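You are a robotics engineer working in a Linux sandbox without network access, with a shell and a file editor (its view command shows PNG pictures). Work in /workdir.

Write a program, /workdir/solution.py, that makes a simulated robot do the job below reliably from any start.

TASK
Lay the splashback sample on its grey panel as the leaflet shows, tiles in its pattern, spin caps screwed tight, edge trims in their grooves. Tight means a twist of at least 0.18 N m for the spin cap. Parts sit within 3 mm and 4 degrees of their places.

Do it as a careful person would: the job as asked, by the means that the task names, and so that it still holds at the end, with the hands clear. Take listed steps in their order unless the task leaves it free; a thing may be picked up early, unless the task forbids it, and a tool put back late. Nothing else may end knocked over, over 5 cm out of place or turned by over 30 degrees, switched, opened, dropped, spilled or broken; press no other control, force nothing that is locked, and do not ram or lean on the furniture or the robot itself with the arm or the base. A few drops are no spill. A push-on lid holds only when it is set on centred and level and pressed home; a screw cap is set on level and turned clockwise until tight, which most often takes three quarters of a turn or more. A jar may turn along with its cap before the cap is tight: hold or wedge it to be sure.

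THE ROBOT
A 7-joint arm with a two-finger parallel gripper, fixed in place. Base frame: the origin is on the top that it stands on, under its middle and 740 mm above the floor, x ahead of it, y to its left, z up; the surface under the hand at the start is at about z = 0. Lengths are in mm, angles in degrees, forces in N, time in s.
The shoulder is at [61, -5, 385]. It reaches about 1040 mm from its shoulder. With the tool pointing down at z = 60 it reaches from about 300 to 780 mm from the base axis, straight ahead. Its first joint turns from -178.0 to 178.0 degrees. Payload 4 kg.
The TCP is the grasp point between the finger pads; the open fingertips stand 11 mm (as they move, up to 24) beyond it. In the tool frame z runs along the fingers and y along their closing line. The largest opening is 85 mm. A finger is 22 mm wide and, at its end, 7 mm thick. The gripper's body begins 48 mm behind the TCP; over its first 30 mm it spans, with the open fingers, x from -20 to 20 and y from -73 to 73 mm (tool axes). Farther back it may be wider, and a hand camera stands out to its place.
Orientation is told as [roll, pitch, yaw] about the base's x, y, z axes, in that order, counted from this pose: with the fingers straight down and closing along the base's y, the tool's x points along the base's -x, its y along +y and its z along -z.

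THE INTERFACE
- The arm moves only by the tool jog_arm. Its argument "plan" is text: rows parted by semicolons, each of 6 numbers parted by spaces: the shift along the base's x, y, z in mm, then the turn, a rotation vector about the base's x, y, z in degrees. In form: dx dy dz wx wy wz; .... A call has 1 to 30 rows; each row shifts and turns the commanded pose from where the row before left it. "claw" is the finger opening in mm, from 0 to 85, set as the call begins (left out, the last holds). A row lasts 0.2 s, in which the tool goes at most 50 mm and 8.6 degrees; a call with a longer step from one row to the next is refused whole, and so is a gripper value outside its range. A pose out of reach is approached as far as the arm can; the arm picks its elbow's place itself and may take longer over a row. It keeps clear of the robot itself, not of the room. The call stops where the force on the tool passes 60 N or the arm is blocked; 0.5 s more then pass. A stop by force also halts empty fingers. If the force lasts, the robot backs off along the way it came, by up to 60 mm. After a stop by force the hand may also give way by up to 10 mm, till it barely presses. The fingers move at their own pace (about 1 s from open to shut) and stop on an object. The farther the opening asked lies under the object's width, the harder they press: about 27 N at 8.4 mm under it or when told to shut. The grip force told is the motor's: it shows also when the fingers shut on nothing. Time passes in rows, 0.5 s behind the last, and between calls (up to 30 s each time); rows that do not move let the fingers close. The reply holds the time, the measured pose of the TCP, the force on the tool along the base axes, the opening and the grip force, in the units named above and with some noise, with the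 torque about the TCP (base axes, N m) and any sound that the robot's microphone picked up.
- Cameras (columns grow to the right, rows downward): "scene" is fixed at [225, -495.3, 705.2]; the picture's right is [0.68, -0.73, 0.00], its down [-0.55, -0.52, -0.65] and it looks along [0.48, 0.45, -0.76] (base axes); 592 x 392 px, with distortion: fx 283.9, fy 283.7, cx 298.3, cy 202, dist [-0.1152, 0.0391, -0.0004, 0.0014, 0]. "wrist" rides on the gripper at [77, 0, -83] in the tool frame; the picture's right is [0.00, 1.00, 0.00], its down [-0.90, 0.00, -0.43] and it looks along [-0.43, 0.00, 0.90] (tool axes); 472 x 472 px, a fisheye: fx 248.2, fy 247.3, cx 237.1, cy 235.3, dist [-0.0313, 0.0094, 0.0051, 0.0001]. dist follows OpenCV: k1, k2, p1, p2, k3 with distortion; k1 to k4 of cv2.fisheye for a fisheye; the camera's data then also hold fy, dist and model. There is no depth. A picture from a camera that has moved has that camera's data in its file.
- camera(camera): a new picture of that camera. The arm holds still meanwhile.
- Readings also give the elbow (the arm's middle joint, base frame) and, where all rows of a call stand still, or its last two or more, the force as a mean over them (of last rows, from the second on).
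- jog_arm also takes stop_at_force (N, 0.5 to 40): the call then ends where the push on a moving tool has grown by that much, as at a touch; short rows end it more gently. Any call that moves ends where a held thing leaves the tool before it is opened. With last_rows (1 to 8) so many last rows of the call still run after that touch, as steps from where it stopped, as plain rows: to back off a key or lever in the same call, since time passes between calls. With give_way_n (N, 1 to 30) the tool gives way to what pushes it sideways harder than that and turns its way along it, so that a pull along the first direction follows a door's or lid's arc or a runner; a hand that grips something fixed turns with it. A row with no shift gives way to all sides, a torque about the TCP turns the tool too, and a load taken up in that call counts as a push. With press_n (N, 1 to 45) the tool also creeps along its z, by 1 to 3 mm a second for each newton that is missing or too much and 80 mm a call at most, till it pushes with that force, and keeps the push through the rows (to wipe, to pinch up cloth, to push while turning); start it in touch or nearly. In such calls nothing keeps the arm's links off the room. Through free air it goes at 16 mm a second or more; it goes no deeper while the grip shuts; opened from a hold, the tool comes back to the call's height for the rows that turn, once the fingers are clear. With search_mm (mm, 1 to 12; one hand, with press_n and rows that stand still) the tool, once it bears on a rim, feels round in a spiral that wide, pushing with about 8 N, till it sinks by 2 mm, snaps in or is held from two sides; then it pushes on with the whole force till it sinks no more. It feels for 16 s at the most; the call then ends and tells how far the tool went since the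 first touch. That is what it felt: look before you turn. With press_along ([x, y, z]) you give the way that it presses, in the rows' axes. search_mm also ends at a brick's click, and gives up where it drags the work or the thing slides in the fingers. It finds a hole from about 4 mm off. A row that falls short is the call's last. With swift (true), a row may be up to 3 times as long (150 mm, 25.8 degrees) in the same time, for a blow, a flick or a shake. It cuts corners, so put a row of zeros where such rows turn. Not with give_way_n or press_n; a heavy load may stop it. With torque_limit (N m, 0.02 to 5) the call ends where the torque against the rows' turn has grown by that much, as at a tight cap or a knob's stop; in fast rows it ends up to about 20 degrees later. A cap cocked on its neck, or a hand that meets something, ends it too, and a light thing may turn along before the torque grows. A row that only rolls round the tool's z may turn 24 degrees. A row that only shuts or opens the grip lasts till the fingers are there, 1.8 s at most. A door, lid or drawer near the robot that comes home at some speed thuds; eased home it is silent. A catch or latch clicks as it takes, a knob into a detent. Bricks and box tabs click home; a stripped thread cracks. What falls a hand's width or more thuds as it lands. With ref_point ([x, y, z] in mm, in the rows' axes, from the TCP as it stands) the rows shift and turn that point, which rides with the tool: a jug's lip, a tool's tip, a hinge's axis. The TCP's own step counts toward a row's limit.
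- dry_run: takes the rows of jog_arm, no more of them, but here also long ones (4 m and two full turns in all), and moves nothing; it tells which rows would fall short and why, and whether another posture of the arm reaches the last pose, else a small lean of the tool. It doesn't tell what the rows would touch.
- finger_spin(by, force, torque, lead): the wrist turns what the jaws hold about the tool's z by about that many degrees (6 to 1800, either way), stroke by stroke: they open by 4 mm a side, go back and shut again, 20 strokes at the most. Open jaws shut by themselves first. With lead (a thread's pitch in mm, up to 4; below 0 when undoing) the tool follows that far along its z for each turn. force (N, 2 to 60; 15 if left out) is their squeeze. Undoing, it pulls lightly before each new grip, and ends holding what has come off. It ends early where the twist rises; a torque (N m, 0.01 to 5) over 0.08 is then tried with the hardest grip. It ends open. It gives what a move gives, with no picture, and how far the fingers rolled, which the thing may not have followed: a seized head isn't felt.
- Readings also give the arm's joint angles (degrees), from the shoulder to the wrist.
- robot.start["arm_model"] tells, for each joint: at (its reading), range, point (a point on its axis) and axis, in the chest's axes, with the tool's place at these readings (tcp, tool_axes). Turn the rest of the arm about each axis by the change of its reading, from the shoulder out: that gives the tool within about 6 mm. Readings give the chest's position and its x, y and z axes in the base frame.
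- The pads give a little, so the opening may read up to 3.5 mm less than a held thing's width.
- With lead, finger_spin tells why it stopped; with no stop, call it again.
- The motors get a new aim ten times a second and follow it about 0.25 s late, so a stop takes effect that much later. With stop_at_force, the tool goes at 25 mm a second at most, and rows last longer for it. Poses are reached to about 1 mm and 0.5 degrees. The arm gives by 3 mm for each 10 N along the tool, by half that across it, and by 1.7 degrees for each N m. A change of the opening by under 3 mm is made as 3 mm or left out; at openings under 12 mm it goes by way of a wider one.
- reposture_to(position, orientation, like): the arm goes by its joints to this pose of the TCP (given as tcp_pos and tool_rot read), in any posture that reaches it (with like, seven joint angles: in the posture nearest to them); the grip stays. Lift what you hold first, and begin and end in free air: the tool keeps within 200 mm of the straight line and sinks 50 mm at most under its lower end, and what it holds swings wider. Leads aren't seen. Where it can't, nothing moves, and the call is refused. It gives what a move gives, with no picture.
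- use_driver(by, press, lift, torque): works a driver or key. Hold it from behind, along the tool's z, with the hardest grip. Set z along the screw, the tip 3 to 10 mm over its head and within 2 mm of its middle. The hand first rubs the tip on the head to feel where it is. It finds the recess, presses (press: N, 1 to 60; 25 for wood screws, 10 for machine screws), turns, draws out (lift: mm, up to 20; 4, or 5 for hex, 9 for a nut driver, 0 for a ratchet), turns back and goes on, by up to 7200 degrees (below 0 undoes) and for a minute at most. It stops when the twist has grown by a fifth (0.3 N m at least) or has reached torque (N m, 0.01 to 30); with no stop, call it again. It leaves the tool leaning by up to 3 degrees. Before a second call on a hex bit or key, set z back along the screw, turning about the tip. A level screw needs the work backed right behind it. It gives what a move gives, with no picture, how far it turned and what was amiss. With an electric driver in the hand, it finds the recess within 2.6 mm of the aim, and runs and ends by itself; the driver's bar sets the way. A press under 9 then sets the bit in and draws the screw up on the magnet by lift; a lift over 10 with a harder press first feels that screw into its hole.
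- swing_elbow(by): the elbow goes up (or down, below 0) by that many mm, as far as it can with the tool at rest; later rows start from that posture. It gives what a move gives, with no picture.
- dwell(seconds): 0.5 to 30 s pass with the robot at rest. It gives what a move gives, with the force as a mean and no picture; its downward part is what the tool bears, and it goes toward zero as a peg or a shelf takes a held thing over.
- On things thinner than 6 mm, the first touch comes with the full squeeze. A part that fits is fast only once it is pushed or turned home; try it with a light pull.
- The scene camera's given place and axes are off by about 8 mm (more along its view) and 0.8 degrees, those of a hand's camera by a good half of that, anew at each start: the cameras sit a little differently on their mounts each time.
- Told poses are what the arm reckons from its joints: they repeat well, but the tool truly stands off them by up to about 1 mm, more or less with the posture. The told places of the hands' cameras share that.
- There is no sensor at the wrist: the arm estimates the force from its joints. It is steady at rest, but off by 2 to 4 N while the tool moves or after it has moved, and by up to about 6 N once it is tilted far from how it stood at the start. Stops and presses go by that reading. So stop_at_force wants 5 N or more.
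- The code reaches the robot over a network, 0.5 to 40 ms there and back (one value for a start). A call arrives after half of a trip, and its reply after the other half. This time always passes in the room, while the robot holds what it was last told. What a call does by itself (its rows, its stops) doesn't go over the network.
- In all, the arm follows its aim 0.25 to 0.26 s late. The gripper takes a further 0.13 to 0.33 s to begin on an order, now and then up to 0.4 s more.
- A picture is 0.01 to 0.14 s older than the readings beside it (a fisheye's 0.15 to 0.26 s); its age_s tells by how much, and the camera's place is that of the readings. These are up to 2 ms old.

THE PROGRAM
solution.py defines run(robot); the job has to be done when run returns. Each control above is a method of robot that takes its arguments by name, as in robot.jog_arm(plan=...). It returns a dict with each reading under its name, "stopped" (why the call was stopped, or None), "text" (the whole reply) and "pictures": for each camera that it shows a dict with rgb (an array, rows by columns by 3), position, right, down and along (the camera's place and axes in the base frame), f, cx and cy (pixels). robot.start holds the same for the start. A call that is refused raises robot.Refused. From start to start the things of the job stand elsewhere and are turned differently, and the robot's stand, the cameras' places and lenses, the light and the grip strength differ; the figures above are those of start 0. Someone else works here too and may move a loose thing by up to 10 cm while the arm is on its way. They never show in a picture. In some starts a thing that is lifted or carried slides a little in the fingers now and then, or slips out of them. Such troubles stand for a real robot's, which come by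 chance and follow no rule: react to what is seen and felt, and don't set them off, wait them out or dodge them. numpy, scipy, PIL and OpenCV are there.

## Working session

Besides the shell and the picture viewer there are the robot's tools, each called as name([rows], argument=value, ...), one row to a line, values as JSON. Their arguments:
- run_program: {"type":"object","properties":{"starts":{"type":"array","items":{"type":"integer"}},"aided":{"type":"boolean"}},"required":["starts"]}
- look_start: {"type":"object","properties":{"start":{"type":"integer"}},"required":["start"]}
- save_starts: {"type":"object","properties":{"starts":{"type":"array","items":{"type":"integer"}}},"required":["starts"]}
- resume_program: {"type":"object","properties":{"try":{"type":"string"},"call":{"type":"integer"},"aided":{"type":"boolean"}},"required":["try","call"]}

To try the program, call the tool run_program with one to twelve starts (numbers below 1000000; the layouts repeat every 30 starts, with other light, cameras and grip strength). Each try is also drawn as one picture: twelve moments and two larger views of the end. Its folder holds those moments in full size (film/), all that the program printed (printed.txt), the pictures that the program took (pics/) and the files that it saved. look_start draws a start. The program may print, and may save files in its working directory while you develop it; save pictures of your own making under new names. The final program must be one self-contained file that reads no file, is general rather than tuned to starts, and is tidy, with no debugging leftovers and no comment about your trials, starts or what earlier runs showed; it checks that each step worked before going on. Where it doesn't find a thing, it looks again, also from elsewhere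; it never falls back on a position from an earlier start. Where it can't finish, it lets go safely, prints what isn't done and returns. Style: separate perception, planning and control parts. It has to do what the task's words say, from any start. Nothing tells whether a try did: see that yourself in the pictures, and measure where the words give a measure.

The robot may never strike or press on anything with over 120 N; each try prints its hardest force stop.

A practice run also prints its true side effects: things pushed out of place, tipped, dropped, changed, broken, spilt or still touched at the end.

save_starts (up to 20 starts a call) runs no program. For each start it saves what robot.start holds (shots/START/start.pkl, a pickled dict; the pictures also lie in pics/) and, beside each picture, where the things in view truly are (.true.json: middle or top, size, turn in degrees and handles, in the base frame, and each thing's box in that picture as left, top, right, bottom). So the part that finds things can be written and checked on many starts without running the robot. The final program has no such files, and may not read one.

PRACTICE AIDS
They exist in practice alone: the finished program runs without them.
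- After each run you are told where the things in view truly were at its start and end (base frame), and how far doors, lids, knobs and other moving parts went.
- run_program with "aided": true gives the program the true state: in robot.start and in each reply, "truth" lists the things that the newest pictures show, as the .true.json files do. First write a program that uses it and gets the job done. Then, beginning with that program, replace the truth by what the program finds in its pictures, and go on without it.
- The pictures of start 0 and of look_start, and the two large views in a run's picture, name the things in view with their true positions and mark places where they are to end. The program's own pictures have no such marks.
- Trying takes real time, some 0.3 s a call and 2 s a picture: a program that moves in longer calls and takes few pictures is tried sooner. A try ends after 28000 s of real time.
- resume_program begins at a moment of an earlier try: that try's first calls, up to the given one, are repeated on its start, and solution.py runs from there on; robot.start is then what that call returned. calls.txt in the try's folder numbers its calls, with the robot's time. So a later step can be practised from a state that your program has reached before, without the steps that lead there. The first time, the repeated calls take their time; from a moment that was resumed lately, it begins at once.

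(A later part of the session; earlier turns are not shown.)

```bash
cd /workdir && cat dev.py util.py td.py tp.py; ls runs runs/009_start27; cat runs/009_start27/trace.txt | cut -c1-220; cat runs/009_start29/trace.txt | cut -c1-220
```

```text
import glob,pickle,json,time,sys
from util import rd,save,mont,bright,grid,cam,Cam,load
exec(''.join(open(f).read() for f in sorted(glob.glob('/workdir/src/[a-w]_*.py'))))
np.set_printoptions(precision=2,suppress=True,linewidth=170)
def toolT(s): return pose(s['tcp_pos'],Rotation.from_euler('xyz',s['tool_rot'],degrees=True).as_matrix()@TOOL_DOWN)
def mkview(l,o): return View(l['pic'],toolT(l['state']),round(min(85,l['state']['finger_gap'])),o)
NOM=pose([77.2,0,-83.1],np.array([[0,1,0],[-0.9027,0,-0.4303],[-0.4303,0,0.9027]]).T)
def fview(path,gap=85,mount=np.eye(4)):
    d=json.load(open(path+'.json')); d['rgb']=rd(path+'.png'); o=Optics(); o.mount=mount; v=View(d,np.eye(4),gap,o); return View(d,v.told@inverse(NOM),gap,o)
def draw(view,items,k=3,crop=None,g=0.7,pad=25):
    im=cv2.resize(bright(view.rgb.astype(np.uint8),g),None,fx=k,fy=k,interpolation=cv2.INTER_CUBIC); allp=[]
    for shape,T in items:
        e=shape.visible(inverse(T)[:3,:3]@view.pose[:3,3]+inverse(T)[:3,3]); p=view.project(apply(T,e[:,0])); allp.append(p)
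        for u in (p+0.5)*k-0.5:
            if 0<=u[0]<im.shape[1]-1 and 0<=u[1]<im.shape[0]-1: im[int(round(u[1])),int(round(u[0]))]=(0,255,0) if k<5 else (0,255,0); cv2.circle(im,(int(round(u[0])),int(round(u[1]))),1 if k>4 else 0,(0,255,0),-1)
    if crop:
        c=(np.mean([allp[0].min(0),allp[0].max(0)],0)*k).astype(int) if len(allp[0]) else np.array([236*k]*2); h=crop*k//2
        im=cv2.copyMakeBorder(im,h,h,h,h,0); c=np.clip(c,0,472*k-1); im=im[c[1]:c[1]+2*h,c[0]:c[0]+2*h]
    return im
def ortho(view,T,x,y,res):
    a,b=np.meshgrid(np.arange(x[0],x[1],res),np.arange(y[1],y[0],-res))
    return np.clip(cv2.remap(view.rgb,view.project(apply(T,np.stack([a,b,0*a],-1))).astype(np.float32),None,cv2.INTER_CUBIC),0,255).astype(np.uint8)
def getrun(s,run=None):
    d=sorted(glob.glob(f'/workdir/runs/{run or "*"}_start{s}/log.pkl'))[-1]; R=pickle.load(open(d,'rb'))
    o=R['optics']=Optics(); o.mount=R.get('mount',np.eye(4)); R['views']=[mkview(l,o) for l in R['log']]
    for v,l in zip(R['views'],R['log']): v.tag=l['tag']
    if 'grey' in R: o.grey=R['grey']
    elif 'panel' in R: o.grey=chroma(shade([v for v in R['views'] if v.tag=='cal'],apply(R['panel'],lattice(range(-140,141,10),range(-70,71,10),[0]))))
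    return R
def truth(s):
    out={}
    for c in ('scene','wrist'):
        for t in json.load(open(f'/workdir/shots/{s%30}/pics/000_{c}.true.json'))['things']: out[(t['name'],tuple(t['centre']))]=t
    return list(out.values())
def mosaic(V,T,x,y,res):
    a,b=np.meshgrid(np.arange(x[0],x[1],res),np.arange(y[1],y[0],-res)); P=apply(T,np.stack([a,b,0*a],-1)); out=np.zeros(a.shape+(3,),np.uint8); best=np.full(a.shape,1e9)
    for v in V:
        px=v.project(P).astype(np.float32); d=np.linalg.norm(P-v.pose[:3,3],axis=-1)+1e6*(cv2.remap(v.clear,px,None,cv2.INTER_LINEAR)<0.99); m=d<best; best[m]=d[m]
        out[m]=np.clip(cv2.remap(v.rgb,px,None,cv2.INTER_CUBIC),0,255)[m]
    return out
import pickle, numpy as np, cv2, json
def load(s): return pickle.load(open(f'/workdir/shots/{s}/start.pkl','rb'))
def save(name,rgb,k=1):
    if k!=1: rgb=cv2.resize(rgb,None,fx=k,fy=k,interpolation=cv2.INTER_CUBIC)
    cv2.imwrite(name,rgb[...,::-1] if rgb.ndim==3 else rgb)
def rd(p): return cv2.imread(p)[...,::-1]
def mont(ims,cols,k=1):
    h=max(i.shape[0] for i in ims); w=max(i.shape[1] for i in ims)
    rows=(len(ims)+cols-1)//cols
    m=np.zeros((rows*h,cols*w,3),np.uint8)
    for n,i in enumerate(ims):
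        if i.ndim==2: i=np.dstack([i]*3)
        m[n//cols*h:n//cols*h+i.shape[0],n%cols*w:n%cols*w+i.shape[1]]=i
    return m if k==1 else cv2.resize(m,None,fx=k,fy=k,interpolation=cv2.INTER_CUBIC)
def bright(im,g=0.7): return (255*(im/255.)**g).astype(np.uint8)
class Cam:
    def __init__(s,d):
        s.p=np.array(d['position'],float); R=np.array([d['right'],d['down'],d['along']],float).T
        u,_,v=np.linalg.svd(R); s.R=u@v
        s.f=np.array([d['f'],d['fy']]); s.c=np.array([d['cx'],d['cy']]); s.k=np.array(d['dist'],float); s.fish=d['model']=='fisheye'
        s.rgb=d.get('rgb'); s.K=np.array([[s.f[0],0,s.c[0]],[0,s.f[1],s.c[1]],[0,0,1]])
    def proj(s,P):
        Q=(np.asarray(P,float)-s.p)@s.R
        if s.fish:
            r=np.hypot(Q[...,0],Q[...,1])+1e-12; t=np.arctan2(r,Q[...,2]); t2=t*t;k=s.k
            td=t*(1+t2*(k[0]+t2*(k[1]+t2*(k[2]+t2*k[3]))))
            return Q[...,:2]*(td/r)[...,None]*s.f+s.c
        x=Q[...,0]/Q[...,2];y=Q[...,1]/Q[...,2];r2=x*x+y*y;k1,k2,p1,p2,k3=s.k
        g=1+r2*(k1+r2*(k2+r2*k3))
        return np.stack([x*g+2*p1*x*y+p2*(r2+2*x*x),y*g+p1*(r2+2*y*y)+2*p2*x*y],-1)*s.f+s.c
    def ray(s,uv):
        uv=np.asarray(uv,float)
        if s.fish:
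            m=(uv-s.c)/s.f; td=np.linalg.norm(m,axis=-1)+1e-12; t=td.copy();k=s.k
            for _ in range(10):
                t2=t*t; t=td/(1+t2*(k[0]+t2*(k[1]+t2*(k[2]+t2*k[3]))))
            Q=np.concatenate([m*(np.sin(t)/td)[...,None],np.cos(t)[...,None]],-1)
        else:
            m=cv2.undistortPoints(uv.reshape(-1,1,2),s.K,s.k).reshape(uv.shape)
            Q=np.concatenate([m,np.ones(m.shape[:-1]+(1,))],-1); Q/=np.linalg.norm(Q,axis=-1,keepdims=True)
        return Q@s.R.T
    def onz(s,uv,z):
        d=s.ray(uv); return s.p+d*((z-s.p[2])/d[...,2])[...,None]
    def warp(s,o,u,v,w,h,res):
        a,b=np.meshgrid(np.arange(w)*res,np.arange(h)*res)
        P=np.array(o,float)+a[...,None]*np.array(u,float)+b[...,None]*np.array(v,float)
        m=s.proj(P).astype(np.float32)
        return cv2.remap(np.ascontiguousarray(s.rgb),m[...,0],m[...,1],cv2.INTER_CUBIC)
def cam(path):
    d=json.load(open(path+'.json')); d['rgb']=rd(path+'.png'); return Cam(d)
def tri(obs):
    A=np.zeros((3,3));b=np.zeros(3)
    for c,uv in obs:
        d=c.ray(uv);M=np.eye(3)-np.outer(d,d);A+=M;b+=M@c.p
    P=np.linalg.solve(A,b); return P,[np.round(c.proj(P)-uv,1) for c,uv in obs]
def grid(im,x0,y0,res,step,sx=1,sy=1):
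    im=im.copy();h,w=im.shape[:2]
    for i in range(w):
        v=x0+sx*i*res
        if abs(v/step-round(v/step))<res/step/2-1e-9 or abs(v%step)<1e-9: cv2.line(im,(i,0),(i,8),(255,255,0));cv2.putText(im,'%d'%round(v),(i+2,20),0,0.35,(255,255,0)); im[::8,i]=(255,255,0)
    for j in range(h):
        v=y0+sy*j*res
        if abs(v/step-round(v/step))<res/step/2-1e-9 or abs(v%step)<1e-9: cv2.putText(im,'%d'%round(v),(2,j-2),0,0.35,(255,255,0)); im[j,::8]=(255,255,0)
    return im
from dev import *
def build(R):
    room=Room(); room.panel,room.leaflet=R['panel'],R['leaflet']; V=[v for v in R['views'] if v.tag in('survey',)]
    for sh,side in ((TILE_TRAY,-1),(PARTS_TRAY,1)):
        T,sc=find_tray(sh,V,room.leaflet,side); room.trays.append((sh,T)); room.ts=getattr(room,'ts',[])+[round(sc,2)]
    return room,V
def report(s,room,verbose=True):
    tr=truth(s); out=[]
    for p in room.parts:
        c=[t for t in tr if p.kind.split()[0] in t['name']]; e=''
        if c:
            t=min(c,key=lambda t:np.linalg.norm(t['centre']-p.middle)); d=p.middle-t['centre']; e='err %.1f tilt%d'%(np.linalg.norm(d),t['tilt'])
        if verbose or p.score<0.45 or (c and (np.linalg.norm(d)>2.5 or abs(tilt_of(p.T)-t['tilt'])>4)) or not c and tilt_of(p.T)>4: out.append('   %s %s tilt %.0f sc %.2f %s'%(p.kind,p.middle.round(),tilt_of(p.T),p.score,e))
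    print('\n'.join(out))
if __name__=='__main__':
  for s in map(int,sys.argv[1:]):
    R=getrun(s); t=time.time(); room,V=build(R); t1=time.time(); discover(V,room)
    print(s,'trays',room.ts,'%.1fs %.1fs'%(t1-t,time.time()-t1),'missing',{k:room.missing(k) for k in KIT if room.missing(k)}); report(s,room,len(sys.argv)==2)
from td import *
PAT={(-1, -1): 'green', (-1, 0): 'cream', (-1, 1): 'blue', (0, -1): 'cream', (0, 0): 'blue', (0, 1): 'green', (1, -1): 'blue', (1, 0): 'green', (1, 1): 'cream'}
for s in map(int,sys.argv[1:]):
    R=getrun(s); room,V=build(R); discover(V,room); room.unexplored=0; st=load(s%30); pl=Planner(Router(Kinematics(st),room)); q=np.array(st['joint angles'])
    for slot in slots_for(PAT):
        t=time.time(); G=room.panel@slot.local
        for part in [p for p in room.parts if p.kind==slot.kind and not p.slot]:
            r=pl.transfer(part,pl.picks(part,q),slot.goal(room.panel))
            if r: break
        if r:
            g,a,b,T,c=r; print(slot.name,'w',g.width,'lean %.0f %.0f'%(180-tilt_of(a.tool),180-tilt_of(b.tool)),a.opening,b.opening,a.posture.round(),b.posture.round(),'%.1fs'%(time.time()-t)); q=b.posture
        else: print(slot.name,'NONE',part.middle.round(),round(tilt_of(part.T)),'%.1fs'%(time.time()-t))
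        part.T,part.slot=G,slot
runs:
002_start1
004_start0
005_start0
006_start5
007_start5
008_start1
008_start20
008_start26
009_start27
009_start29

runs/009_start27:
calls.txt
film
film.png
log.pkl
pics
printed.txt
solution.py
trace.txt
   1 jog_ 1.3 [393.4, 231.8, 340.6] [0.2, -0.1, 0.1] F [-0.4, -1.2, -2.1] M 0.03 g 85.0 0.0  {'claw': 85.0}  joints allow a turn about the tool's z of: [360.0, -100.0]
   2 repo 4.6 [437.7, -38.8, 347.2] [-0.1, 0.2, -30.0] F [1.3, -1.0, -0.4] M 0.04 g 85.0 0.0 [-38, 18, -42, 101, 13, 66, 142]   
   3 dwel 5.6 [437.6, -38.4, 347.0] [-0.1, 0.2, -30.0] F [1.3, -1.1, -0.5] M 0.04 g 85.0 0.0  {'seconds': 0.5}  mean force: [1.32, -1.07, -0.47]
   pic 0
   5 repo 8.5 [394.2, 230.2, 316.6] [0.0, 0.1, -30.1] F [-0.6, -1.6, -2.1] M 0.1 g 85.0 0.1 [8, 23, -37, 101, 15, 62, 100]   
   6 dwel 9.5 [394.5, 229.8, 316.9] [0.0, 0.1, -30.1] F [-0.7, -1.7, -2.1] M 0.1 g 85.0 0.1  {'seconds': 0.5}  mean force: [-0.63, -1.69, -2.05]
   pic 1
   8 repo 12.1 [479.5, 87.9, 317.2] [-0.1, 0.2, -60.0] F [-1.8, -0.7, -1.1] M 0.08 g 85.0 0.0 [10, 21, -2, 97, 1, 62, 108]   
   9 dwel 13.1 [479.3, 88.3, 316.9] [-0.1, 0.1, -59.9] F [-1.7, -0.8, -1.1] M 0.07 g 85.0 0.1  {'seconds': 0.5}  mean force: [-1.8, -0.74, -1.11]
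   pic 2
   11 repo 16.4 [424.9, 73.0, 105.8] [-0.2, 0.1, -44.7] F [-1.4, -0.5, -0.8] M 0.17 g 85.0 0.1 [11, 39, -1, 121, 1, 20, 123]   
   12 dwel 17.4 [425.1, 73.2, 106.0] [-0.2, 0.1, -44.7] F [-1.4, -0.5, -0.8] M 0.19 g 85.0 0.1  {'seconds': 0.5}  mean force: [-1.39, -0.56, -0.8]
   pic 3
   14 repo 20.5 [342.3, 49.8, 106.1] [0.2, 0.0, -89.6] F [-2.3, -1.4, -1.0] M 0.05 g 85.0 0.0 [10, 36, 0, 137, -2, 7, 83]   
   15 dwel 21.5 [342.3, 49.9, 106.1] [0.1, 0.0, -89.6] F [-2.3, -1.4, -0.9] M 0.03 g 85.0 0.1  {'seconds': 0.5}  mean force: [-2.32, -1.4, -0.96]
   pic 4
   17 repo 25.4 [286.4, 128.7, 105.4] [0.1, -0.2, -134.6] F [1.1, -2.3, 0.0] M 0.13 g 85.0 0.0 [30, 35, 0, 141, -2, 4, 18]   
   18 dwel 26.4 [286.5, 128.7, 105.3] [0.0, -0.2, -134.6] F [1.0, -2.2, 0.0] M 0.1 g 85.0 0.1  {'seconds': 0.5}  mean force: [1.05, -2.32, -0.02]
   pic 5
   20 repo 32.2 [217.3, 220.2, 105.5] [0.2, 0.0, 150.5] F [0.5, -2.1, -0.6] M 0.12 g 85.0 0.0 [54, 35, 0, 140, -2, 5, -81]   
   21 dwel 33.2 [217.4, 220.3, 105.6] [0.1, 0.0, 150.6] F [0.5, -2.2, -0.6] M 0.16 g 85.0 0.0  {'seconds': 0.5}  mean force: [0.53, -2.17, -0.61]
   pic 6
   23 repo 34.9 [228.4, 265.2, 105.7] [0.1, 0.0, 135.4] F [-1.8, -1.5, -0.5] M 0.0 g 85.0 0.0 [58, 36, 1, 132, -2, 12, -100]   
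   24 dwel 35.9 [228.3, 264.8, 105.7] [0.1, 0.0, 135.5] F [-1.8, -1.5, -0.5] M 0.01 g 85.0 0.2  {'seconds': 0.5}  mean force: [-1.84, -1.51, -0.43]
   pic 7
# calibrate 0.80 [-0.55  1.41  6.56  0.05  0.38  0.37] [332.55 169.16  24.  ] -44.64
   REFUSED reposture_to [ 98. 246. 187.] [ 81.  18.  -0. 140.  -0.  23.  84.] it found no way there; nothing moved
   27 repo 42.5 [69.1, 281.9, 187.4] [0.1, -0.1, -44.7] F [-1.0, -1.2, -0.2] M -0.01 g 85.0 0.0 [60, 25, -36, 133, 30, 30, 15]   
   28 dwel 43.5 [69.4, 281.6, 187.4] [0.1, -0.1, -44.7] F [-0.9, -1.6, -0.2] M 0.02 g 85.0 0.1  {'seconds': 0.5}  mean force: [-0.89, -1.56, -0.19]
   pic 8
   30 repo 45.4 [99.6, 417.4, 187.0] [-0.1, 0.0, -45.1] F [-1.7, -2.9, -0.1] M 0.11 g 85.0 0.0 [66, 35, -26, 109, 22, 41, 30]   
   31 dwel 46.4 [99.6, 417.1, 187.3] [0.0, 0.0, -45.2] F [-1.7, -2.9, 0.0] M 0.11 g 85.0 0.0  {'seconds': 0.5}  mean force: [-1.73, -2.92, 0.01]
   pic 9
   33 repo 48.3 [248.4, 368.0, 187.3] [0.1, 0.1, -45.2] F [-1.3, -1.7, 0.2] M 0.04 g 85.0 0.0 [44, 35, -28, 110, 24, 41, 50]   
   34 dwel 49.3 [247.9, 367.8, 187.2] [0.1, 0.0, -45.2] F [-1.7, -1.6, -0.4] M -0.01 g 85.0 0.1  {'seconds': 0.5}  mean force: [-1.67, -1.56, -0.33]
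   pic 10
   36 repo 51.8 [338.9, 170.7, 188.8] [0.3, 0.1, -45.1] F [-0.3, 0.6, -1.0] M 0.07 g 85.0 0.1 [5, 28, -34, 126, 28, 34, 75]   
   37 repo 54.2 [291.7, -0.4, 187.6] [0.2, 0.0, -45.1] F [-1.0, -1.5, -0.7] M 0.19 g 85.0 0.1 [-33, 21, -40, 142, 32, 26, 100]   
   38 dwel 55.2 [291.9, -0.2, 187.5] [0.0, 0.0, -44.9] F [-2.1, -1.9, -1.7] M 0.13 g 85.0 0.0  {'seconds': 0.5}  mean force: [-1.79, -2.1, -1.62]
   pic 11
   40 repo 62.1 [338.3, -102.8, 187.2] [-0.1, 0.0, 134.9] F [-1.6, -0.7, -0.9] M 0.04 g 85.0 0.0 [-19, 21, 2, 132, -2, 27, -22]   
   41 dwel 63.1 [338.1, -102.7, 187.0] [-0.1, 0.0, 135.0] F [-1.6, -0.8, -0.9] M 0.06 g 85.0 0.1  {'seconds': 0.5}  mean force: [-1.63, -0.77, -0.84]
   pic 12
   43 repo 65.2 [479.7, -173.2, 186.6] [-0.1, -0.1, 135.0] F [-1.7, -1.7, -2.3] M 0.12 g 85.0 0.2 [-22, 35, 2, 102, -2, 42, -21]   
   44 dwel 66.2 [479.9, -173.3, 187.3] [-0.2, 0.0, 135.0] F [-1.8, -1.1, -2.4] M 0.09 g 85.0 0.1  {'seconds': 0.5}  mean force: [-1.8, -1.11, -2.34]
   pic 13
   46 repo 68.2 [500.8, 4.1, 186.9] [-0.1, 0.0, 135.0] F [-1.1, -0.3, -2.0] M 0.05 g 85.0 0.0 [1, 34, 1, 105, -1, 41, -45]   
   47 dwel 69.2 [500.8, 3.7, 186.8] [-0.2, -0.1, 135.0] F [-1.0, -0.3, -2.0] M 0.03 g 85.0 0.1  {'seconds': 0.5}  mean force: [-1.02, -0.26, -2.03]
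   pic 14
   49 repo 71.6 [663.7, -31.6, 186.8] [-0.1, -0.2, 135.0] F [0.0, -2.2, -2.5] M 0.18 g 85.0 0.1 [-2, 51, 2, 67, -2, 61, -41]   
   50 dwel 72.6 [663.7, -31.4, 187.3] [-0.2, -0.1, 135.0] F [0.1, -2.4, -2.2] M 0.2 g 85.0 0.1  {'seconds': 0.5}  mean force: [0.04, -2.37, -2.2]
   pic 15
   52 repo 74.3 [606.2, 110.1, 186.8] [-0.2, -0.1, 135.0] F [-2.2, -0.5, -1.2] M 0.12 g 85.0 0.1 [12, 46, 1, 80, -1, 54, -56]   
   53 dwel 75.3 [606.2, 110.0, 186.7] [-0.2, -0.1, 135.0] F [-2.1, -0.4, -1.1] M 0.11 g 85.0 0.1  {'seconds': 0.5}  mean force: [-2.14, -0.41, -1.12]
   pic 16
# survey {}
# ===== far left post 54
   55 jog_ 106.0 [606.2, 110.0, 186.7] [-0.2, -0.1, 135.0] F [-2.2, -0.3, -1.0] M 0.14 g 85.0 0.1  {'claw': 85.0}  mean force: [-2.29, -0.28, -0.96] joints allow a turn about the tool's z of: [160.0, -270.0]
   56 repo 107.3 [563.7, 130.6, 139.1] [0.0, 0.0, 139.5] F [-1.8, 0.1, -0.2] M 0.05 g 85.0 0.0 [14, 46, 0, 90, 0, 44, -55]   
   57 dwel 108.3 [564.0, 130.4, 139.2] [0.0, 0.0, 139.5] F [-1.7, 0.1, -0.2] M 0.04 g 85.0 0.0  {'seconds': 0.5}  mean force: [-1.72, 0.12, -0.21]
   pic 17
   59 repo 109.3 [563.4, 130.4, 159.7] [0.0, 0.0, 139.5] F [-0.8, -0.9, -0.4] M 0.17 g 85.0 0.0 [14, 44, 0, 90, 0, 46, -55]   
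   60 repo 110.5 [622.2, 80.8, 159.7] [0.0, -0.1, 139.5] F [-0.3, -2.5, -1.4] M 0.16 g 85.0 0.0 [8, 49, 0, 78, 0, 53, -48]   
   61 repo 111.5 [622.7, 80.9, 104.3] [0.0, 0.0, 139.5] F [-1.8, -1.5, -1.7] M 0.13 g 85.0 0.1 [8, 54, 0, 80, 0, 46, -48]   
< truncated lines 221-540 >
...2.99 -0.25 -0.28  2.03 -3.58  0.45]
# ===== far right post 84
   85 jog_ 146.0 [410.0, 146.3, 117.2] [1.8, -2.8, -178.9] F [0.2, 1.6, 0.3] M 0.03 g 84.7 0.0  {'claw': 85.0}  mean force: [0.2, 1.57, 0.33] joints allow a turn about the tool's z of: [220.0, -260.0]
   86 repo 148.9 [454.0, -176.0, 134.9] [0.1, -0.1, 158.5] F [-0.3, 1.5, 0.9] M -0.05 g 84.7 0.1 [-24, 39, 1, 109, -1, 32, 4]   
   87 dwel 150.0 [453.9, -176.1, 134.8] [0.2, -0.1, 158.5] F [-0.3, 1.4, 1.0] M -0.05 g 84.7 0.0  {'seconds': 0.5}  mean force: [-0.34, 1.34, 0.99]
   pic 23
   89 repo 151.3 [524.5, -203.9, 99.2] [-0.4, 1.6, 158.5] F [-0.7, 1.5, 1.1] M -0.08 g 84.7 0.0 [-24, 48, 1, 96, -2, 34, 4]   
   90 dwel 152.4 [524.3, -203.8, 99.7] [-0.3, 1.7, 158.5] F [-0.7, 1.4, 1.2] M -0.08 g 84.7 0.0  {'seconds': 0.5}  mean force: [-0.73, 1.43, 1.18]
   pic 24
# pick post [ 525.22 -204.45   27.39] 1.86 0.58 [0. 0. 0. 0. 0. 0.]
   92 repo 154.6 [524.2, -203.7, 99.6] [-0.3, 1.7, 158.5] F [-0.7, 1.4, 1.2] M -0.08 g 84.7 0.0 [-24, 48, 1, 96, -2, 34, 4]   
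   93 jog_ 156.2 [524.3, -203.8, 99.6] [-0.4, 1.7, 158.5] F [-0.7, 1.4, 1.2] M -0.08 g 33.4 0.0  {'claw': 34.0}  mean force: [-0.72, 1.45, 1.17] joints allow a turn about the tool's z of: [230.0, -220.0]
   94 jog_ 156.9 [524.3, -204.8, 99.6] [-0.4, 1.7, 158.5] F [-0.7, 1.4, 1.0] M -0.08 g 33.4 0.0    joints allow a turn about the tool's z of: [230.0, -220.0]
   95 jog_ 159.6 [524.2, -204.9, 49.6] [-0.4, 1.7, 158.5] F [-1.2, 0.9, 1.3] M 0.03 g 33.4 0.0  {'stop_at_force': 10.0}  joints allow a turn about the tool's z of: [230.0, -220.0]
   96 jog_ 160.9 [524.1, -204.8, 49.6] [-0.4, 1.7, 158.5] F [-1.2, 0.9, 1.3] M 0.02 g 0.0 23.7  {'claw': 0.0}  mean force: [-1.22, 0.89, 1.28] joints allow a turn about the tool's z of: [230.0, -220.0]
   97 jog_ 162.7 [524.6, -205.2, 99.5] [-0.4, 1.7, 158.5] F [-1.2, 0.8, 0.4] M -0.05 g 0.0 23.7    joints allow a turn about the tool's z of: [230.0, -220.0]
   98 dwel 163.7 [524.4, -205.3, 99.8] [-0.4, 1.7, 158.5] F [-1.2, 0.9, 0.5] M -0.05 g 0.0 24.2  {'seconds': 0.5}  mean force: [-1.25, 0.83, 0.45]
   pic 25
# in hand 0.08 [ 0.23  0.64  0.32 -0.03 -0.08  0.05] vs seen [-0.07  1.23  0.33 -0.07 -0.19 -0.01]
   100 repo 166.1 [482.8, 72.6, 93.8] [0.1, 0.2, -178.7] F [-0.8, 1.3, 0.0] M 0.05 g 0.0 23.6 [9, 44, 0, 110, 1, 25, -9]   
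   101 dwel 167.1 [483.1, 72.2, 93.7] [0.0, 0.1, -178.8] F [-0.8, 1.3, 0.0] M 0.04 g 0.0 24.4  {'seconds': 0.5}  mean force: [-0.84, 1.28, 0.01]
   pic 26
# sight 0.26 [ 5.35 -0.52 20.28  0.05 11.67  0.  ] panel 0.65 [-4.05  2.51 -0.75  0.    0.   -0.5 ]
   103 jog_ 168.4 [486.8, 72.9, 96.3] [0.0, -11.8, -179.3] F [0.2, -0.6, -0.7] M 0.05 g 0.0 24.8    joints allow a turn about the tool's z of: [220.0, -230.0]
   104 dwel 169.4 [486.5, 73.8, 96.4] [0.0, -11.7, -179.3] F [0.2, -0.2, -0.7] M 0.05 g 0.0 23.9  {'seconds': 0.5}  mean force: [0.09, -0.13, -0.69]
   pic 27
# sight 0.24 [ 6.04  0.43 13.11 -0.15  7.5   0.06] panel 0.45 [-1.45  0.16 -1.07  0.    0.   -0.76]
   106 jog_ 171.3 [495.8, 71.5, 103.0] [-0.3, -19.0, -179.2] F [0.0, 0.3, 0.5] M 0.05 g 0.0 24.3    joints allow a turn about the tool's z of: [210.0, -230.0]
   107 jog_ 172.7 [495.7, 71.4, 102.3] [0.2, -19.1, -179.7] F [-0.2, 0.2, 0.9] M 0.14 g 0.0 24.1    joints allow a turn about the tool's z of: [210.0, -230.0]
# homed [ 0.18 -0.03  0.63  0.33  0.    0.14]
   108 jog_ 174.2 [495.4, 71.4, 94.2] [0.2, -19.1, -179.7] F [0.5, 0.2, 0.8] M 0.03 g 0.0 24.1  {'stop_at_force': 6.0}  joints allow a turn about the tool's z of: [210.0, -230.0]
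# lowered False [ 0.48 -0.03  1.73  0.33  0.    0.14]
   109 jog_ 175.5 [495.4, 71.4, 94.2] [0.2, -19.1, -179.7] F [0.4, 0.2, 0.8] M 0.03 g 22.0 0.2  {'claw': 22.0}  mean force: [0.46, 0.25, 0.77] joints allow a turn about the tool's z of: [210.0, -230.0]
   110 jog_ 177.3 [495.9, 71.0, 149.0] [0.2, -19.0, -179.7] F [-0.9, 0.7, -0.3] M 0.08 g 22.0 0.2    joints allow a turn about the tool's z of: [220.0, -230.0]
   111 jog_ 179.0 [496.0, 70.9, 148.8] [0.2, -19.0, -179.7] F [-1.0, 0.7, -0.3] M 0.07 g 84.7 0.1  {'claw': 85.0}  mean force: [-0.98, 0.68, -0.29] joints allow a turn about the tool's z of: [220.0, -230.0]
   112 dwel 180.0 [496.0, 70.9, 148.8] [0.2, -19.0, -179.7] F [-1.0, 0.7, -0.3] M 0.07 g 84.7 0.1  {'seconds': 0.5}  mean force: [-0.95, 0.67, -0.31]
   pic 28
# RESULT far right post 0.27 [-1.6   4.7  -7.7   7.32  2.29  0.08]
# ===== near left post 113
   114 jog_ 182.0 [496.0, 70.9, 148.8] [0.2, -19.0, -179.7] F [-1.0, 0.6, -0.3] M 0.07 g 84.7 0.1  {'claw': 85.0}  mean force: [-0.96, 0.66, -0.32] joints allow a turn about the tool's z of: [220.0, -230.0]
   115 repo 184.1 [514.9, -190.5, 138.4] [-0.3, 0.1, 169.3] F [-0.4, 0.7, 1.2] M -0.09 g 84.7 0.1 [-23, 44, 0, 96, -1, 40, 13]   
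   116 dwel 185.2 [515.1, -190.1, 138.3] [-0.2, 0.0, 169.3] F [-0.3, 0.8, 1.2] M -0.1 g 84.7 0.0  {'seconds': 0.5}  mean force: [-0.36, 0.8, 1.21]
   pic 29
   118 repo 186.7 [590.1, -205.0, 103.0] [-0.5, 2.8, 169.2] F [-0.1, 1.2, -0.6] M 0.06 g 84.7 0.1 [-22, 53, 0, 83, -2, 41, 12]   
   119 dwel 187.7 [589.7, -204.8, 103.1] [-0.5, 2.8, 169.2] F [-0.1, 1.1, -0.6] M 0.06 g 84.7 0.0  {'seconds': 0.5}  mean force: [-0.14, 1.06, -0.67]
   pic 30
# pick post [ 592.53 -205.72   27.68] 1.48 0.50 [ 0.95 -0.56 -3.39  1.16  1.91  1.62]
   121 repo 189.6 [592.2, -206.3, 99.9] [-1.4, 0.7, 170.9] F [-0.4, 0.5, -0.1] M 0.26 g 84.7 0.0 [-22, 55, 0, 79, -2, 46, 14]   
   122 jog_ 191.1 [592.1, -206.3, 99.6] [-1.4, 0.6, 170.9] F [-0.4, 0.5, 0.0] M 0.26 g 34.6 0.0  {'claw': 34.0}  mean force: [-0.44, 0.51, 0.01] joints allow a turn about the tool's z of: [230.0, -200.0]
   123 jog_ 191.8 [592.0, -207.2, 99.7] [-1.4, 0.6, 170.9] F [-0.3, 0.7, 0.0] M 0.19 g 34.6 0.1    joints allow a turn about the tool's z of: [230.0, -200.0]
   124 jog_ 194.6 [591.7, -206.4, 50.4] [-1.4, 0.6, 170.9] F [-0.4, 0.3, 1.6] M 0.25 g 34.6 0.0  {'stop_at_force': 10.0}  joints allow a turn about the tool's z of: [230.0, -200.0]
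   125 jog_ 195.9 [591.6, -206.5, 50.4] [-1.4, 0.6, 170.9] F [-0.3, 0.2, 1.8] M 0.24 g 12.9 29.2  {'claw': 0.0}  mean force: [-0.37, 0.25, 1.7] joints allow a turn about the tool's z of: [230.0, -200.0]
   126 jog_ 197.6 [592.2, -207.6, 100.7] [-1.4, 0.6, 170.9] F [-0.4, 0.0, 1.3] M 0.16 g 12.9 30.1    joints allow a turn about the tool's z of: [230.0, -200.0]
   127 dwel 198.6 [592.2, -207.2, 100.1] [-1.4, 0.6, 170.9] F [-0.4, 0.0, 1.2] M 0.17 g 12.9 29.5  {'seconds': 0.5}  mean force: [-0.38, 0.01, 1.22]
   pic 31
# in hand 0.41 [-5.17  1.81 12.91  0.44 -3.7   0.13] vs seen [-5.79  2.12 12.41  0.57 -3.85  0.1 ]
   129 repo 200.0 [592.8, -206.7, 160.4] [-1.4, 0.6, 170.9] F [-0.4, 0.3, 0.4] M 0.0 g 12.9 30.0 [-22, 49, 0, 78, -2, 53, 14]   
   130 repo 202.9 [370.3, 105.3, 159.9] [0.0, 0.0, -178.9] F [1.0, 0.1, 0.7] M -0.01 g 12.9 29.8 [19, 28, 0, 128, 0, 24, -17]   
   131 repo 204.3 [371.0, 105.2, 93.0] [0.0, -0.1, -178.9] F [0.0, -0.5, 1.1] M 0.13 g 12.9 29.9 [19, 39, 0, 129, 0, 12, -17]   
   132 dwel 205.3 [371.4, 105.3, 93.5] [0.0, 0.0, -178.9] F [-0.1, -0.6, 1.2] M 0.14 g 12.9 30.2  {'seconds': 0.5}  mean force: [-0.04, -0.56, 1.16]
   pic 32
# sight 0.41 [ 0.69  0.04 -3.45 -0.02  2.33  0.1 ] panel 0.57 [-1.23  1.15 -3.31  0.    0.   -0.43]
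   134 jog_ 206.5 [372.7, 107.7, 83.0] [0.2, 1.4, -178.9] F [-0.5, -0.5, 1.1] M 0.1 g 12.9 30.2    joints allow a turn about the tool's z of: [230.0, -270.0]
   135 dwel 207.5 [373.0, 107.9, 83.2] [0.2, 1.4, -178.9] F [-0.6, -0.5, 1.0] M 0.11 g 12.9 30.0  {'seconds': 0.5}  mean force: [-0.55, -0.49, 1.03]
   pic 33
# sight 0.43 [ 0.6  -0.42  0.26  0.1  -1.26 -0.02] panel 0.60 [-1.52  1.23 -3.79  0.    0.   -0.41]
   137 jog_ 208.7 [370.5, 107.7, 76.8] [0.4, 2.5, -178.9] F [-0.7, 0.5, 1.5] M 0.35 g 12.9 29.8    joints allow a turn about the tool's z of: [230.0, -270.0]
   138 jog_ 210.1 [371.4, 108.2, 76.8] [0.6, 2.7, -179.3] F [-1.6, 0.0, 1.7] M 0.15 g 12.9 29.8    joints allow a turn about the tool's z of: [230.0, -270.0]
   139 jog_ 211.4 [369.5, 107.8, 76.9] [0.6, 2.7, -178.8] F [-1.0, 0.0, 0.6] M 0.2 g 12.9 29.9    joints allow a turn about the tool's z of: [230.0, -270.0]
   140 jog_ 212.7 [371.7, 108.1, 77.0] [0.6, 2.6, -179.1] F [-0.7, -0.3, 0.1] M 0.1 g 12.9 30.2    joints allow a turn about the tool's z of: [230.0, -270.0]
# homed [-0.94 -0.02 -0.22  0.07 -0.03  0.09]
   141 jog_ 214.0 [371.9, 108.2, 73.0] [0.6, 2.6, -179.1] F [-0.9, 0.2, 1.0] M -0.04 g 12.9 29.3  {'stop_at_force': 6.0} stopped in row 4: the force on the tool changed by as much as was asked; the commanded pose now lie
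# lowered True [-1.14 -0.12 -3.22  0.07 -0.03  0.09]
   142 jog_ 215.1 [370.9, 108.2, 73.2] [0.6, 2.6, -179.1] F [-0.6, 0.3, 0.6] M -0.01 g 21.7 0.0  {'claw': 22.0}  mean force: [-0.69, 0.21, 0.79] joints allow a turn about the tool's z of: [230.0, -270.0]
   143 jog_ 216.8 [371.0, 107.7, 128.5] [0.6, 2.7, -179.1] F [0.2, 0.5, 0.5] M -0.17 g 21.7 0.2    joints allow a turn about the tool's z of: [230.0, -270.0]
   144 jog_ 218.6 [371.0, 107.7, 128.5] [0.7, 2.6, -179.1] F [0.2, 0.5, 0.5] M -0.17 g 85.1 0.1  {'claw': 85.0}  mean force: [0.21, 0.43, 0.5] joints allow a turn about the tool's z of: [230.0, -270.0]
   145 dwel 219.6 [371.0, 107.7, 128.5] [0.7, 2.6, -179.1] F [0.2, 0.5, 0.5] M -0.16 g 85.1 0.0  {'seconds': 0.5}  mean force: [0.22, 0.43, 0.48]
   pic 34
# RESULT near left post 0.40 [ 3.26  2.43 -2.87  2.51 -5.63 -0.49]
# ===== near right post 146
   147 jog_ 221.1 [371.0, 107.7, 128.5] [0.7, 2.6, -179.1] F [0.2, 0.4, 0.5] M -0.17 g 85.1 0.0  {'claw': 85.0}  mean force: [0.23, 0.45, 0.49] joints allow a turn about the tool's z of: [230.0, -270.0]
   148 repo 223.7 [587.8, 53.8, 120.2] [0.5, 1.3, 159.4] F [-1.4, 0.0, 1.8] M 0.15 g 85.1 0.1 [8, 48, 2, 90, -1, 41, -26]   
   149 repo 226.2 [721.4, -96.5, 137.8] [0.0, -0.3, 137.4] F [-0.9, -0.1, 0.8] M -0.08 g 85.1 0.0 [-8, 64, 1, 48, -1, 68, -34]   
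   150 dwel 227.3 [721.5, -96.5, 138.5] [0.0, -0.2, 137.4] F [-1.0, -0.4, 0.8] M -0.07 g 85.1 0.0  {'seconds': 0.5}  mean force: [-0.98, -0.34, 0.83]
   pic 35
   152 repo 229.2 [776.8, -148.0, 103.4] [-0.5, 2.1, 137.3] F [-0.6, -0.7, 1.1] M 0.13 g 85.1 0.1 [-11, 78, 2, 22, -1, 77, -31]   
   153 dwel 230.3 [776.9, -148.1, 103.7] [-0.5, 2.2, 137.3] F [-0.6, -0.6, 1.3] M 0.12 g 85.1 0.0  {'seconds': 0.5}  mean force: [-0.55, -0.54, 1.23]
   pic 36
# pick post [ 776.06 -148.52   27.86] 5.54 0.40 [-1.94 -1.06 -3.4  -3.98  0.28  2.  ]
   155 repo 233.4 [775.4, -146.0, 100.0] [2.9, 4.5, 139.4] F [-0.9, -0.2, 1.1] M 0.09 g 85.1 0.1 [-10, 77, 1, 26, 4, 75, -32]   
   156 jog_ 234.9 [775.3, -146.2, 99.8] [2.9, 4.5, 139.4] F [-0.9, -0.2, 1.2] M 0.09 g 33.4 0.1  {'claw': 34.0}  mean force: [-0.89, -0.23, 1.31] joints allow a turn about the tool's z of: [150.0, -210.0]
   157 jog_ 235.6 [777.6, -144.2, 99.7] [2.9, 4.5, 139.4] F [-0.8, -0.3, 0.8] M 0.09 g 33.4 0.0    joints allow a turn about the tool's z of: [150.0, -210.0]
   158 jog_ 238.3 [774.4, -146.7, 50.0] [2.9, 4.5, 139.4] F [0.7, -0.3, 0.8] M 0.16 g 33.4 0.1  {'stop_at_force': 10.0}  joints allow a turn about the tool's z of: [150.0, -210.0]
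   159 jog_ 239.7 [774.7, -146.7, 50.7] [2.9, 4.5, 139.4] F [0.9, 0.0, 1.4] M 0.17 g 12.9 29.4  {'claw': 0.0}  mean force: [0.82, -0.1, 1.23] joints allow a turn about the tool's z of: [150.0, -210.0]
   160 jog_ 241.4 [776.4, -145.0, 100.1] [2.9, 4.5, 139.4] F [-0.4, -0.9, 0.1] M 0.03 g 12.9 30.0    joints allow a turn about the tool's z of: [150.0, -210.0]
   161 dwel 242.4 [776.3, -145.4, 100.0] [2.9, 4.5, 139.4] F [-0.5, -0.9, 0.2] M 0.03 g 12.9 29.1  {'seconds': 0.5}  mean force: [-0.47, -0.93, 0.13]
   pic 37
# in hand 0.41 [ -3.76   1.66   4.77  -0.07 -37.37  -0.01] vs seen [ -4.25   2.31   4.08  -0.06 -37.57   0.05]
   163 repo 243.9 [775.6, -145.2, 159.6] [2.9, 4.4, 139.3] F [-0.3, 0.2, 0.6] M 0.05 g 12.9 30.1 [-9, 74, 1, 22, 4, 82, -32]   
   164 repo 246.7 [668.2, -35.2, 158.5] [1.6, 1.8, 161.3] F [0.1, -0.5, 0.8] M 0.03 g 12.9 29.5 [-2, 53, 0, 69, 2, 56, -18]   
   165 repo 249.5 [445.4, 33.3, 160.0] [0.1, -0.3, -179.0] F [0.1, 0.1, 0.8] M -0.02 g 12.9 29.5 [4, 33, -1, 116, 1, 31, -5]   
   166 repo 250.8 [445.9, 32.7, 93.2] [0.2, 0.0, -179.0] F [-0.4, 0.1, 0.4] M 0.07 g 12.9 29.9 [5, 42, 0, 118, 1, 20, -5]   
   167 dwel 251.8 [446.1, 32.7, 93.7] [0.2, 0.0, -179.0] F [-0.5, 0.1, 0.4] M 0.07 g 12.9 29.5  {'seconds': 0.5}  mean force: [-0.54, 0.12, 0.38]
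   pic 38
# sight 0.40 [ 3.05 -0.07 -2.25  0.31 31.96  0.13] panel 0.68 [-2.31  1.86 -4.26  0.    0.   -0.46]
   169 jog_ 253.2 [439.1, 36.3, 74.9] [0.5, 5.2, -179.0] F [0.2, 0.2, 2.3] M 0.17 g 12.9 29.7    joints allow a turn about the tool's z of: [240.0, -250.0]
   170 dwel 254.2 [439.6, 36.5, 75.3] [0.5, 5.2, -179.0] F [0.3, 0.2, 2.3] M 0.17 g 12.9 29.9  {'seconds': 0.5}  mean force: [0.31, 0.17, 2.34]
   pic 39
# sight 0.38 [ 0.03  0.09  0.15 -0.07 -0.62 -0.05] panel 0.71 [-2.5   1.47 -4.4   0.    0.   -0.35]
   172 jog_ 255.6 [438.4, 35.6, 69.4] [0.0, 5.8, -179.0] F [0.2, 0.3, 2.0] M 0.09 g 12.9 30.0    joints allow a turn about the tool's z of: [250.0, -260.0]
   173 jog_ 256.9 [439.4, 35.1, 68.0] [0.1, 6.3, -179.4] F [0.5, 1.2, 1.8] M 0.23 g 12.9 29.2    joints allow a turn about the tool's z of: [250.0, -260.0]
   174 jog_ 258.2 [438.4, 36.2, 69.5] [0.5, 6.2, -179.0] F [-0.2, 0.8, 0.9] M 0.14 g 12.9 29.6    joints allow a turn about the tool's z of: [250.0, -260.0]
   175 jog_ 259.3 [438.0, 35.5, 68.0] [0.4, 5.7, -179.0] F [0.0, 0.5, 1.1] M -0.02 g 12.9 29.8    joints allow a turn about the tool's z of: [250.0, -260.0]
# homed [ 0.74  0.11  0.83  0.22 -0.33 -0.15]
   176 jog_ 260.9 [439.0, 35.9, 60.3] [0.4, 5.9, -179.1] F [1.8, 0.3, 1.9] M 0.05 g 12.9 29.7  {'stop_at_force': 6.0}  joints allow a turn about the tool's z of: [250.0, -260.0]
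# lowered False [-0.26 -0.29  1.53  0.22 -0.13 -0.05]
   177 jog_ 262.0 [438.5, 35.6, 59.6] [0.4, 5.9, -179.1] F [-0.3, 1.1, 0.7] M 0.02 g 21.7 0.0  {'claw': 22.0}  mean force: [0.68, 0.72, 1.54] joints allow a turn about the tool's z of: [250.0, -260.0]
   178 jog_ 263.7 [438.2, 35.2, 115.5] [0.4, 6.0, -179.1] F [-1.2, 0.0, 1.7] M 0.04 g 21.7 0.0    joints allow a turn about the tool's z of: [240.0, -250.0]
   179 jog_ 265.4 [438.4, 35.2, 115.3] [0.4, 6.0, -179.1] F [-1.2, 0.1, 1.6] M 0.03 g 84.7 0.1  {'claw': 85.0}  mean force: [-1.21, 0.06, 1.57] joints allow a turn about the tool's z of: [240.0, -250.0]
   180 dwel 266.5 [438.4, 35.2, 115.3] [0.4, 5.9, -179.1] F [-1.2, 0.0, 1.6] M 0.03 g 84.7 0.0  {'seconds': 0.5}  mean force: [-1.21, 0.08, 1.57]
   pic 40
# RESULT near right post 0.48 [-1.76 -1.83 -6.69 -5.32  3.8  -1.24]
# ===== centre tile of the middle row 181
Traceback (most recent call last):
  File "solution.py", line 1415, in run
    job.fill(slot)
    ~~~~~~~~^^^^^^
  File "solution.py", line 1341, in fill
    part = min(((plan.cost, n, part) for n, (plan, part) in enumerate(plans) if plan))[2]
           ~~~^^^^^^^^^^^^^^^^^^^^^^^^^^^^^^^^^^^^^^^^^^^^^^^^^^^^^^^^^^^^^^^^^^^^^^^^
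ValueError: min() iterable argument is empty
```

```bash
cd /workdir && grep '^#' runs/009_start27/trace.txt | cut -c1-170; tail -22 runs/009_start27/trace.txt | cut -c1-330; echo; grep '^#' runs/009_start29/trace.txt | head -16 | cut -c1-170
```

```text
# calibrate 0.80 [-0.55  1.41  6.56  0.05  0.38  0.37] [332.55 169.16  24.  ] -44.64
# survey {}
# ===== far left post 54
# pick post [621.84  80.39  31.75] 0.32 0.56 [-0.54  0.06 -0.59  0.25  0.08  0.04]
# in hand 0.48 [ 0.6   0.22 -0.33 -0.11 -0.55  0.1 ] vs seen [ 0.25 -0.1  -1.03  0.06 -0.53 -0.03]
# sight 0.39 [ 0.52 -0.42 -2.03  0.06 -1.02  0.18] panel 0.83 [-0.47 -0.03 -0.25  0.    0.    0.01]
# sight 0.42 [0.31 0.04 0.41 0.18 0.44 0.16] panel 0.82 [-0.59  0.11 -0.25  0.    0.    0.04]
# homed [ 0.54  0.91 -0.89 -0.33 -0.23  0.03]
# lowered True [ 1.14  1.51 -7.79 -0.23 -0.23  0.04]
# RESULT far left post 0.38 [-0.4   0.12 -0.44  2.12 -0.4  -0.36]
# ===== far right post 89
# pick post [ 464.45 -126.48   32.25] 0.18 0.58 [-0.2  -0.34  1.43 -0.27 -0.28  0.5 ]
# in hand 0.45 [ 0.42 -0.02  0.46  0.09 -0.47  0.18] vs seen [ 0.44 -0.23 -0.04  0.21 -0.46  0.2 ]
# sight 0.42 [-0.31 -0.08 -0.37  0.07 -0.44  0.05] panel 0.87 [-0.17  0.11 -0.31  0.    0.   -0.03]
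# sight 0.40 [ 0.2  -0.32 -0.51  0.17  0.04  0.11] panel 0.88 [-0.33  0.28  0.03  0.    0.   -0.04]
# homed [ 0.11 -0.01  0.04 -0.13  0.03  0.06]
# lowered True [-0.39 -0.31 -1.36 -0.14  0.13  0.06]
# RESULT far right post 0.48 [ 1.46  1.48 -3.48  0.31 -0.3   1.99]
# ===== near left post 117
# pick post [596.31 -14.65  31.94] 0.37 0.60 [ 0.38  0.5   0.66  0.39 -0.08 -0.68]
# in hand 0.51 [ 0.93 -0.01 -0.58 -0.24 -0.56 -0.01] vs seen [ 0.59 -0.18 -1.19 -0.12 -0.72 -0.25]
# sight 0.44 [ 0.08 -0.26 -0.45  0.03 -0.42  0.01] panel 0.80 [-0.62 -0.02  0.08  0.    0.   -0.  ]
# sight 0.44 [ 0.69 -0.23 -1.07  0.21 -0.1   0.06] panel 0.81 [-0.6  -0.38  0.3   0.    0.   -0.01]
# homed [ 0.6   0.83 -0.99 -0.31  0.09 -0.2 ]
# lowered True [ 1.3   1.43 -7.59 -0.21  0.09 -0.2 ]
# RESULT near left post 0.43 [-0.15  0.18 -0.27 -1.41  1.48  1.06]
# ===== near right post 151
# pick post [734.04 -18.19  32.31] 0.18 0.62 [-0.38  0.36  0.06  0.56  0.29 -0.53]
# in hand 0.43 [ 0.48 -0.17  1.75  0.12  7.12 -0.06] vs seen [ 0.01 -0.13  1.5   0.14  6.97 -0.18]
# sight 0.40 [-1.04 -0.34  1.83  0.24 -4.97 -0.12] panel 0.84 [ 0.1   0.41 -0.3   0.    0.   -0.02]
# sight 0.41 [ 0.49 -0.14 -0.66  0.19 -0.02  0.02] panel 0.84 [ 0.02  0.41  0.01  0.    0.   -0.03]
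# homed [ 0.27  0.23 -0.25  0.23 -0.07  0.06]
# lowered True [ 0.27 -0.37 -2.45  0.13 -0.07  0.07]
# RESULT near right post 0.49 [-0.69  0.98 -3.25  0.22  0.04  0.92]
# ===== centre tile of the middle row 186
# pick blue [185.79 345.77  13.96] 1.93 0.72 [ 0.5   0.63 -0.27  2.07  3.06  0.24]
# in hand 0.54 [-1.17 -0.02  1.95 -0.28 -0.31 -0.25] vs seen [-1.38 -0.12  1.75 -0.22 -0.49 -0.24]
# sight 0.57 [ 0.36 -0.18 -0.13 -0.04  0.59  0.42] panel 0.74 [ 0.27  0.37 -0.26  0.    0.   -0.01]
# sight 0.62 [ 0.13  0.16 -0.36 -0.04  0.12  0.1 ] panel 0.78 [ 0.6  -0.2   0.21  0.    0.   -0.04]
# homed [ 0.52  0.2   0.31 -0.24 -0.05 -0.21]
# lowered True [ 0.02 -0.2  -3.79 -0.31 -0.12 -0.21]
# RESULT centre tile of the middle row 0.69 [-0.65  0.47 -2.09 -0.43  1.01  0.29]
# ===== left tile of the middle row 219
# pick cream [206.71 484.14  14.34] 0.21 0.77 [ 0.36  0.28  0.35 -0.29  0.58 -0.03]
# in hand 0.63 [-0.59 -0.24  1.4   0.09 -0.16  0.08] vs seen [-0.61 -0.26  0.89  0.18  0.05  0.14]
   pic 48
# pick cream [206.71 484.14  14.34] 0.21 0.77 [ 0.36  0.28  0.35 -0.29  0.58 -0.03]
   227 repo 326.1 [206.8, 484.5, 85.1] [-0.1, 0.0, -135.1] F [-0.9, -2.3, 0.7] M 0.06 g 85.0 0.1 [72, 51, -1, 94, 1, 35, -29]   
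   228 jog_ 327.2 [206.8, 484.4, 85.0] [-0.1, 0.0, -135.1] F [-1.0, -2.4, 0.7] M 0.08 g 72.5 0.1  {'claw': 72.0}  mean force: [-0.98, -2.31, 0.72] joints allow a turn about the tool's z of: [190.0, -250.0]
   229 jog_ 327.9 [206.9, 484.4, 85.0] [-0.1, 0.0, -135.1] F [-1.0, -2.3, 0.8] M 0.08 g 72.5 0.1    joints allow a turn about the tool's z of: [190.0, -250.0]
   230 jog_ 330.6 [206.8, 484.3, 35.6] [-0.1, 0.0, -135.1] F [-1.4, -0.6, -0.8] M 0.12 g 72.5 0.0  {'stop_at_force': 10.0}  joints allow a turn about the tool's z of: [200.0, -250.0]
   231 jog_ 332.4 [206.7, 484.1, 35.6] [-0.1, 0.0, -135.1] F [-0.7, -0.9, 0.0] M 0.09 g 49.9 22.7  {'claw': 0.0}  mean force: [-0.76, -0.55, -0.26] joints allow a turn about the tool's z of: [200.0, -250.0]
   232 jog_ 334.1 [206.5, 483.7, 85.4] [-0.1, 0.0, -135.1] F [-0.4, -2.8, 0.4] M 0.05 g 49.9 22.8    joints allow a turn about the tool's z of: [190.0, -250.0]
   233 dwel 335.1 [206.6, 483.8, 85.8] [-0.1, 0.0, -135.1] F [-0.9, -2.3, 0.6] M -0.04 g 49.9 22.7  {'seconds': 0.5}  mean force: [-0.59, -2.56, 0.4]
   pic 49
# in hand 0.63 [-0.59 -0.24  1.4   0.09 -0.16  0.08] vs seen [-0.61 -0.26  0.89  0.18  0.05  0.14]
   235 repo 336.8 [205.9, 483.5, 161.4] [-0.2, 0.1, -135.1] F [-2.3, -1.3, -1.5] M 0.12 g 17.6 0.9 [72, 42, -1, 93, 1, 44, -29]  the held thing left the tool; the commanded pose is now the measured one heard: thud stopped: the held thing left the tool; the commanded pose is now the measured one
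Traceback (most recent call last):
  File "solution.py", line 1415, in run
    job.fill(slot)
    ~~~~~~~~^^^^^^
  File "solution.py", line 1344, in fill
    arm.travel([plan.place.posture])
    ~~~~~~~~~~^^^^^^^^^^^^^^^^^^^^^^
  File "solution.py", line 1228, in travel
    raise Trouble("the arm was stopped on its way")
<run_path>.Trouble: the arm was stopped on its way

# calibrate 0.36 [ 2.21  4.65 -5.82  1.08 -0.69 -0.41] [426.98  87.99  24.  ] -43.82
# survey {'cap': 1}
# ===== far left post 53
# pick post [ 545.23 -134.19   27.85] 2.57 0.42 [-2.06 -0.68  1.27 -0.67  3.51  1.33]
# in hand 0.49 [-1.39  1.53  1.37  0.58  0.84  0.02] vs seen [-1.64  0.68  0.72  0.62  0.69  0.09]
# sight 0.45 [0.49 0.02 0.96 0.57 0.4  0.16] panel 0.49 [-0.92  0.01 -1.8   0.    0.   -0.49]
# sight 0.45 [ 0.6  -0.13 -1.01  0.46  1.39  0.15] panel 0.50 [-1.11 -0.43 -0.38  0.    0.   -0.47]
# homed [-0.18  0.01  0.06 -0.1  -0.16 -0.09]
# lowered False [ 0.42 -0.89  2.06 -0.3  -0.17 -0.08]
# RESULT far left post 0.30 [ 2.99 -0.25 -0.28  2.03 -3.58  0.45]
# ===== far right post 84
# pick post [ 525.22 -204.45   27.39] 1.86 0.58 [0. 0. 0. 0. 0. 0.]
# in hand 0.08 [ 0.23  0.64  0.32 -0.03 -0.08  0.05] vs seen [-0.07  1.23  0.33 -0.07 -0.19 -0.01]
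# sight 0.26 [ 5.35 -0.52 20.28  0.05 11.67  0.  ] panel 0.65 [-4.05  2.51 -0.75  0.    0.   -0.5 ]
# sight 0.24 [ 6.04  0.43 13.11 -0.15  7.5   0.06] panel 0.45 [-1.45  0.16 -1.07  0.    0.   -0.76]
# homed [ 0.18 -0.03  0.63  0.33  0.    0.14]
```

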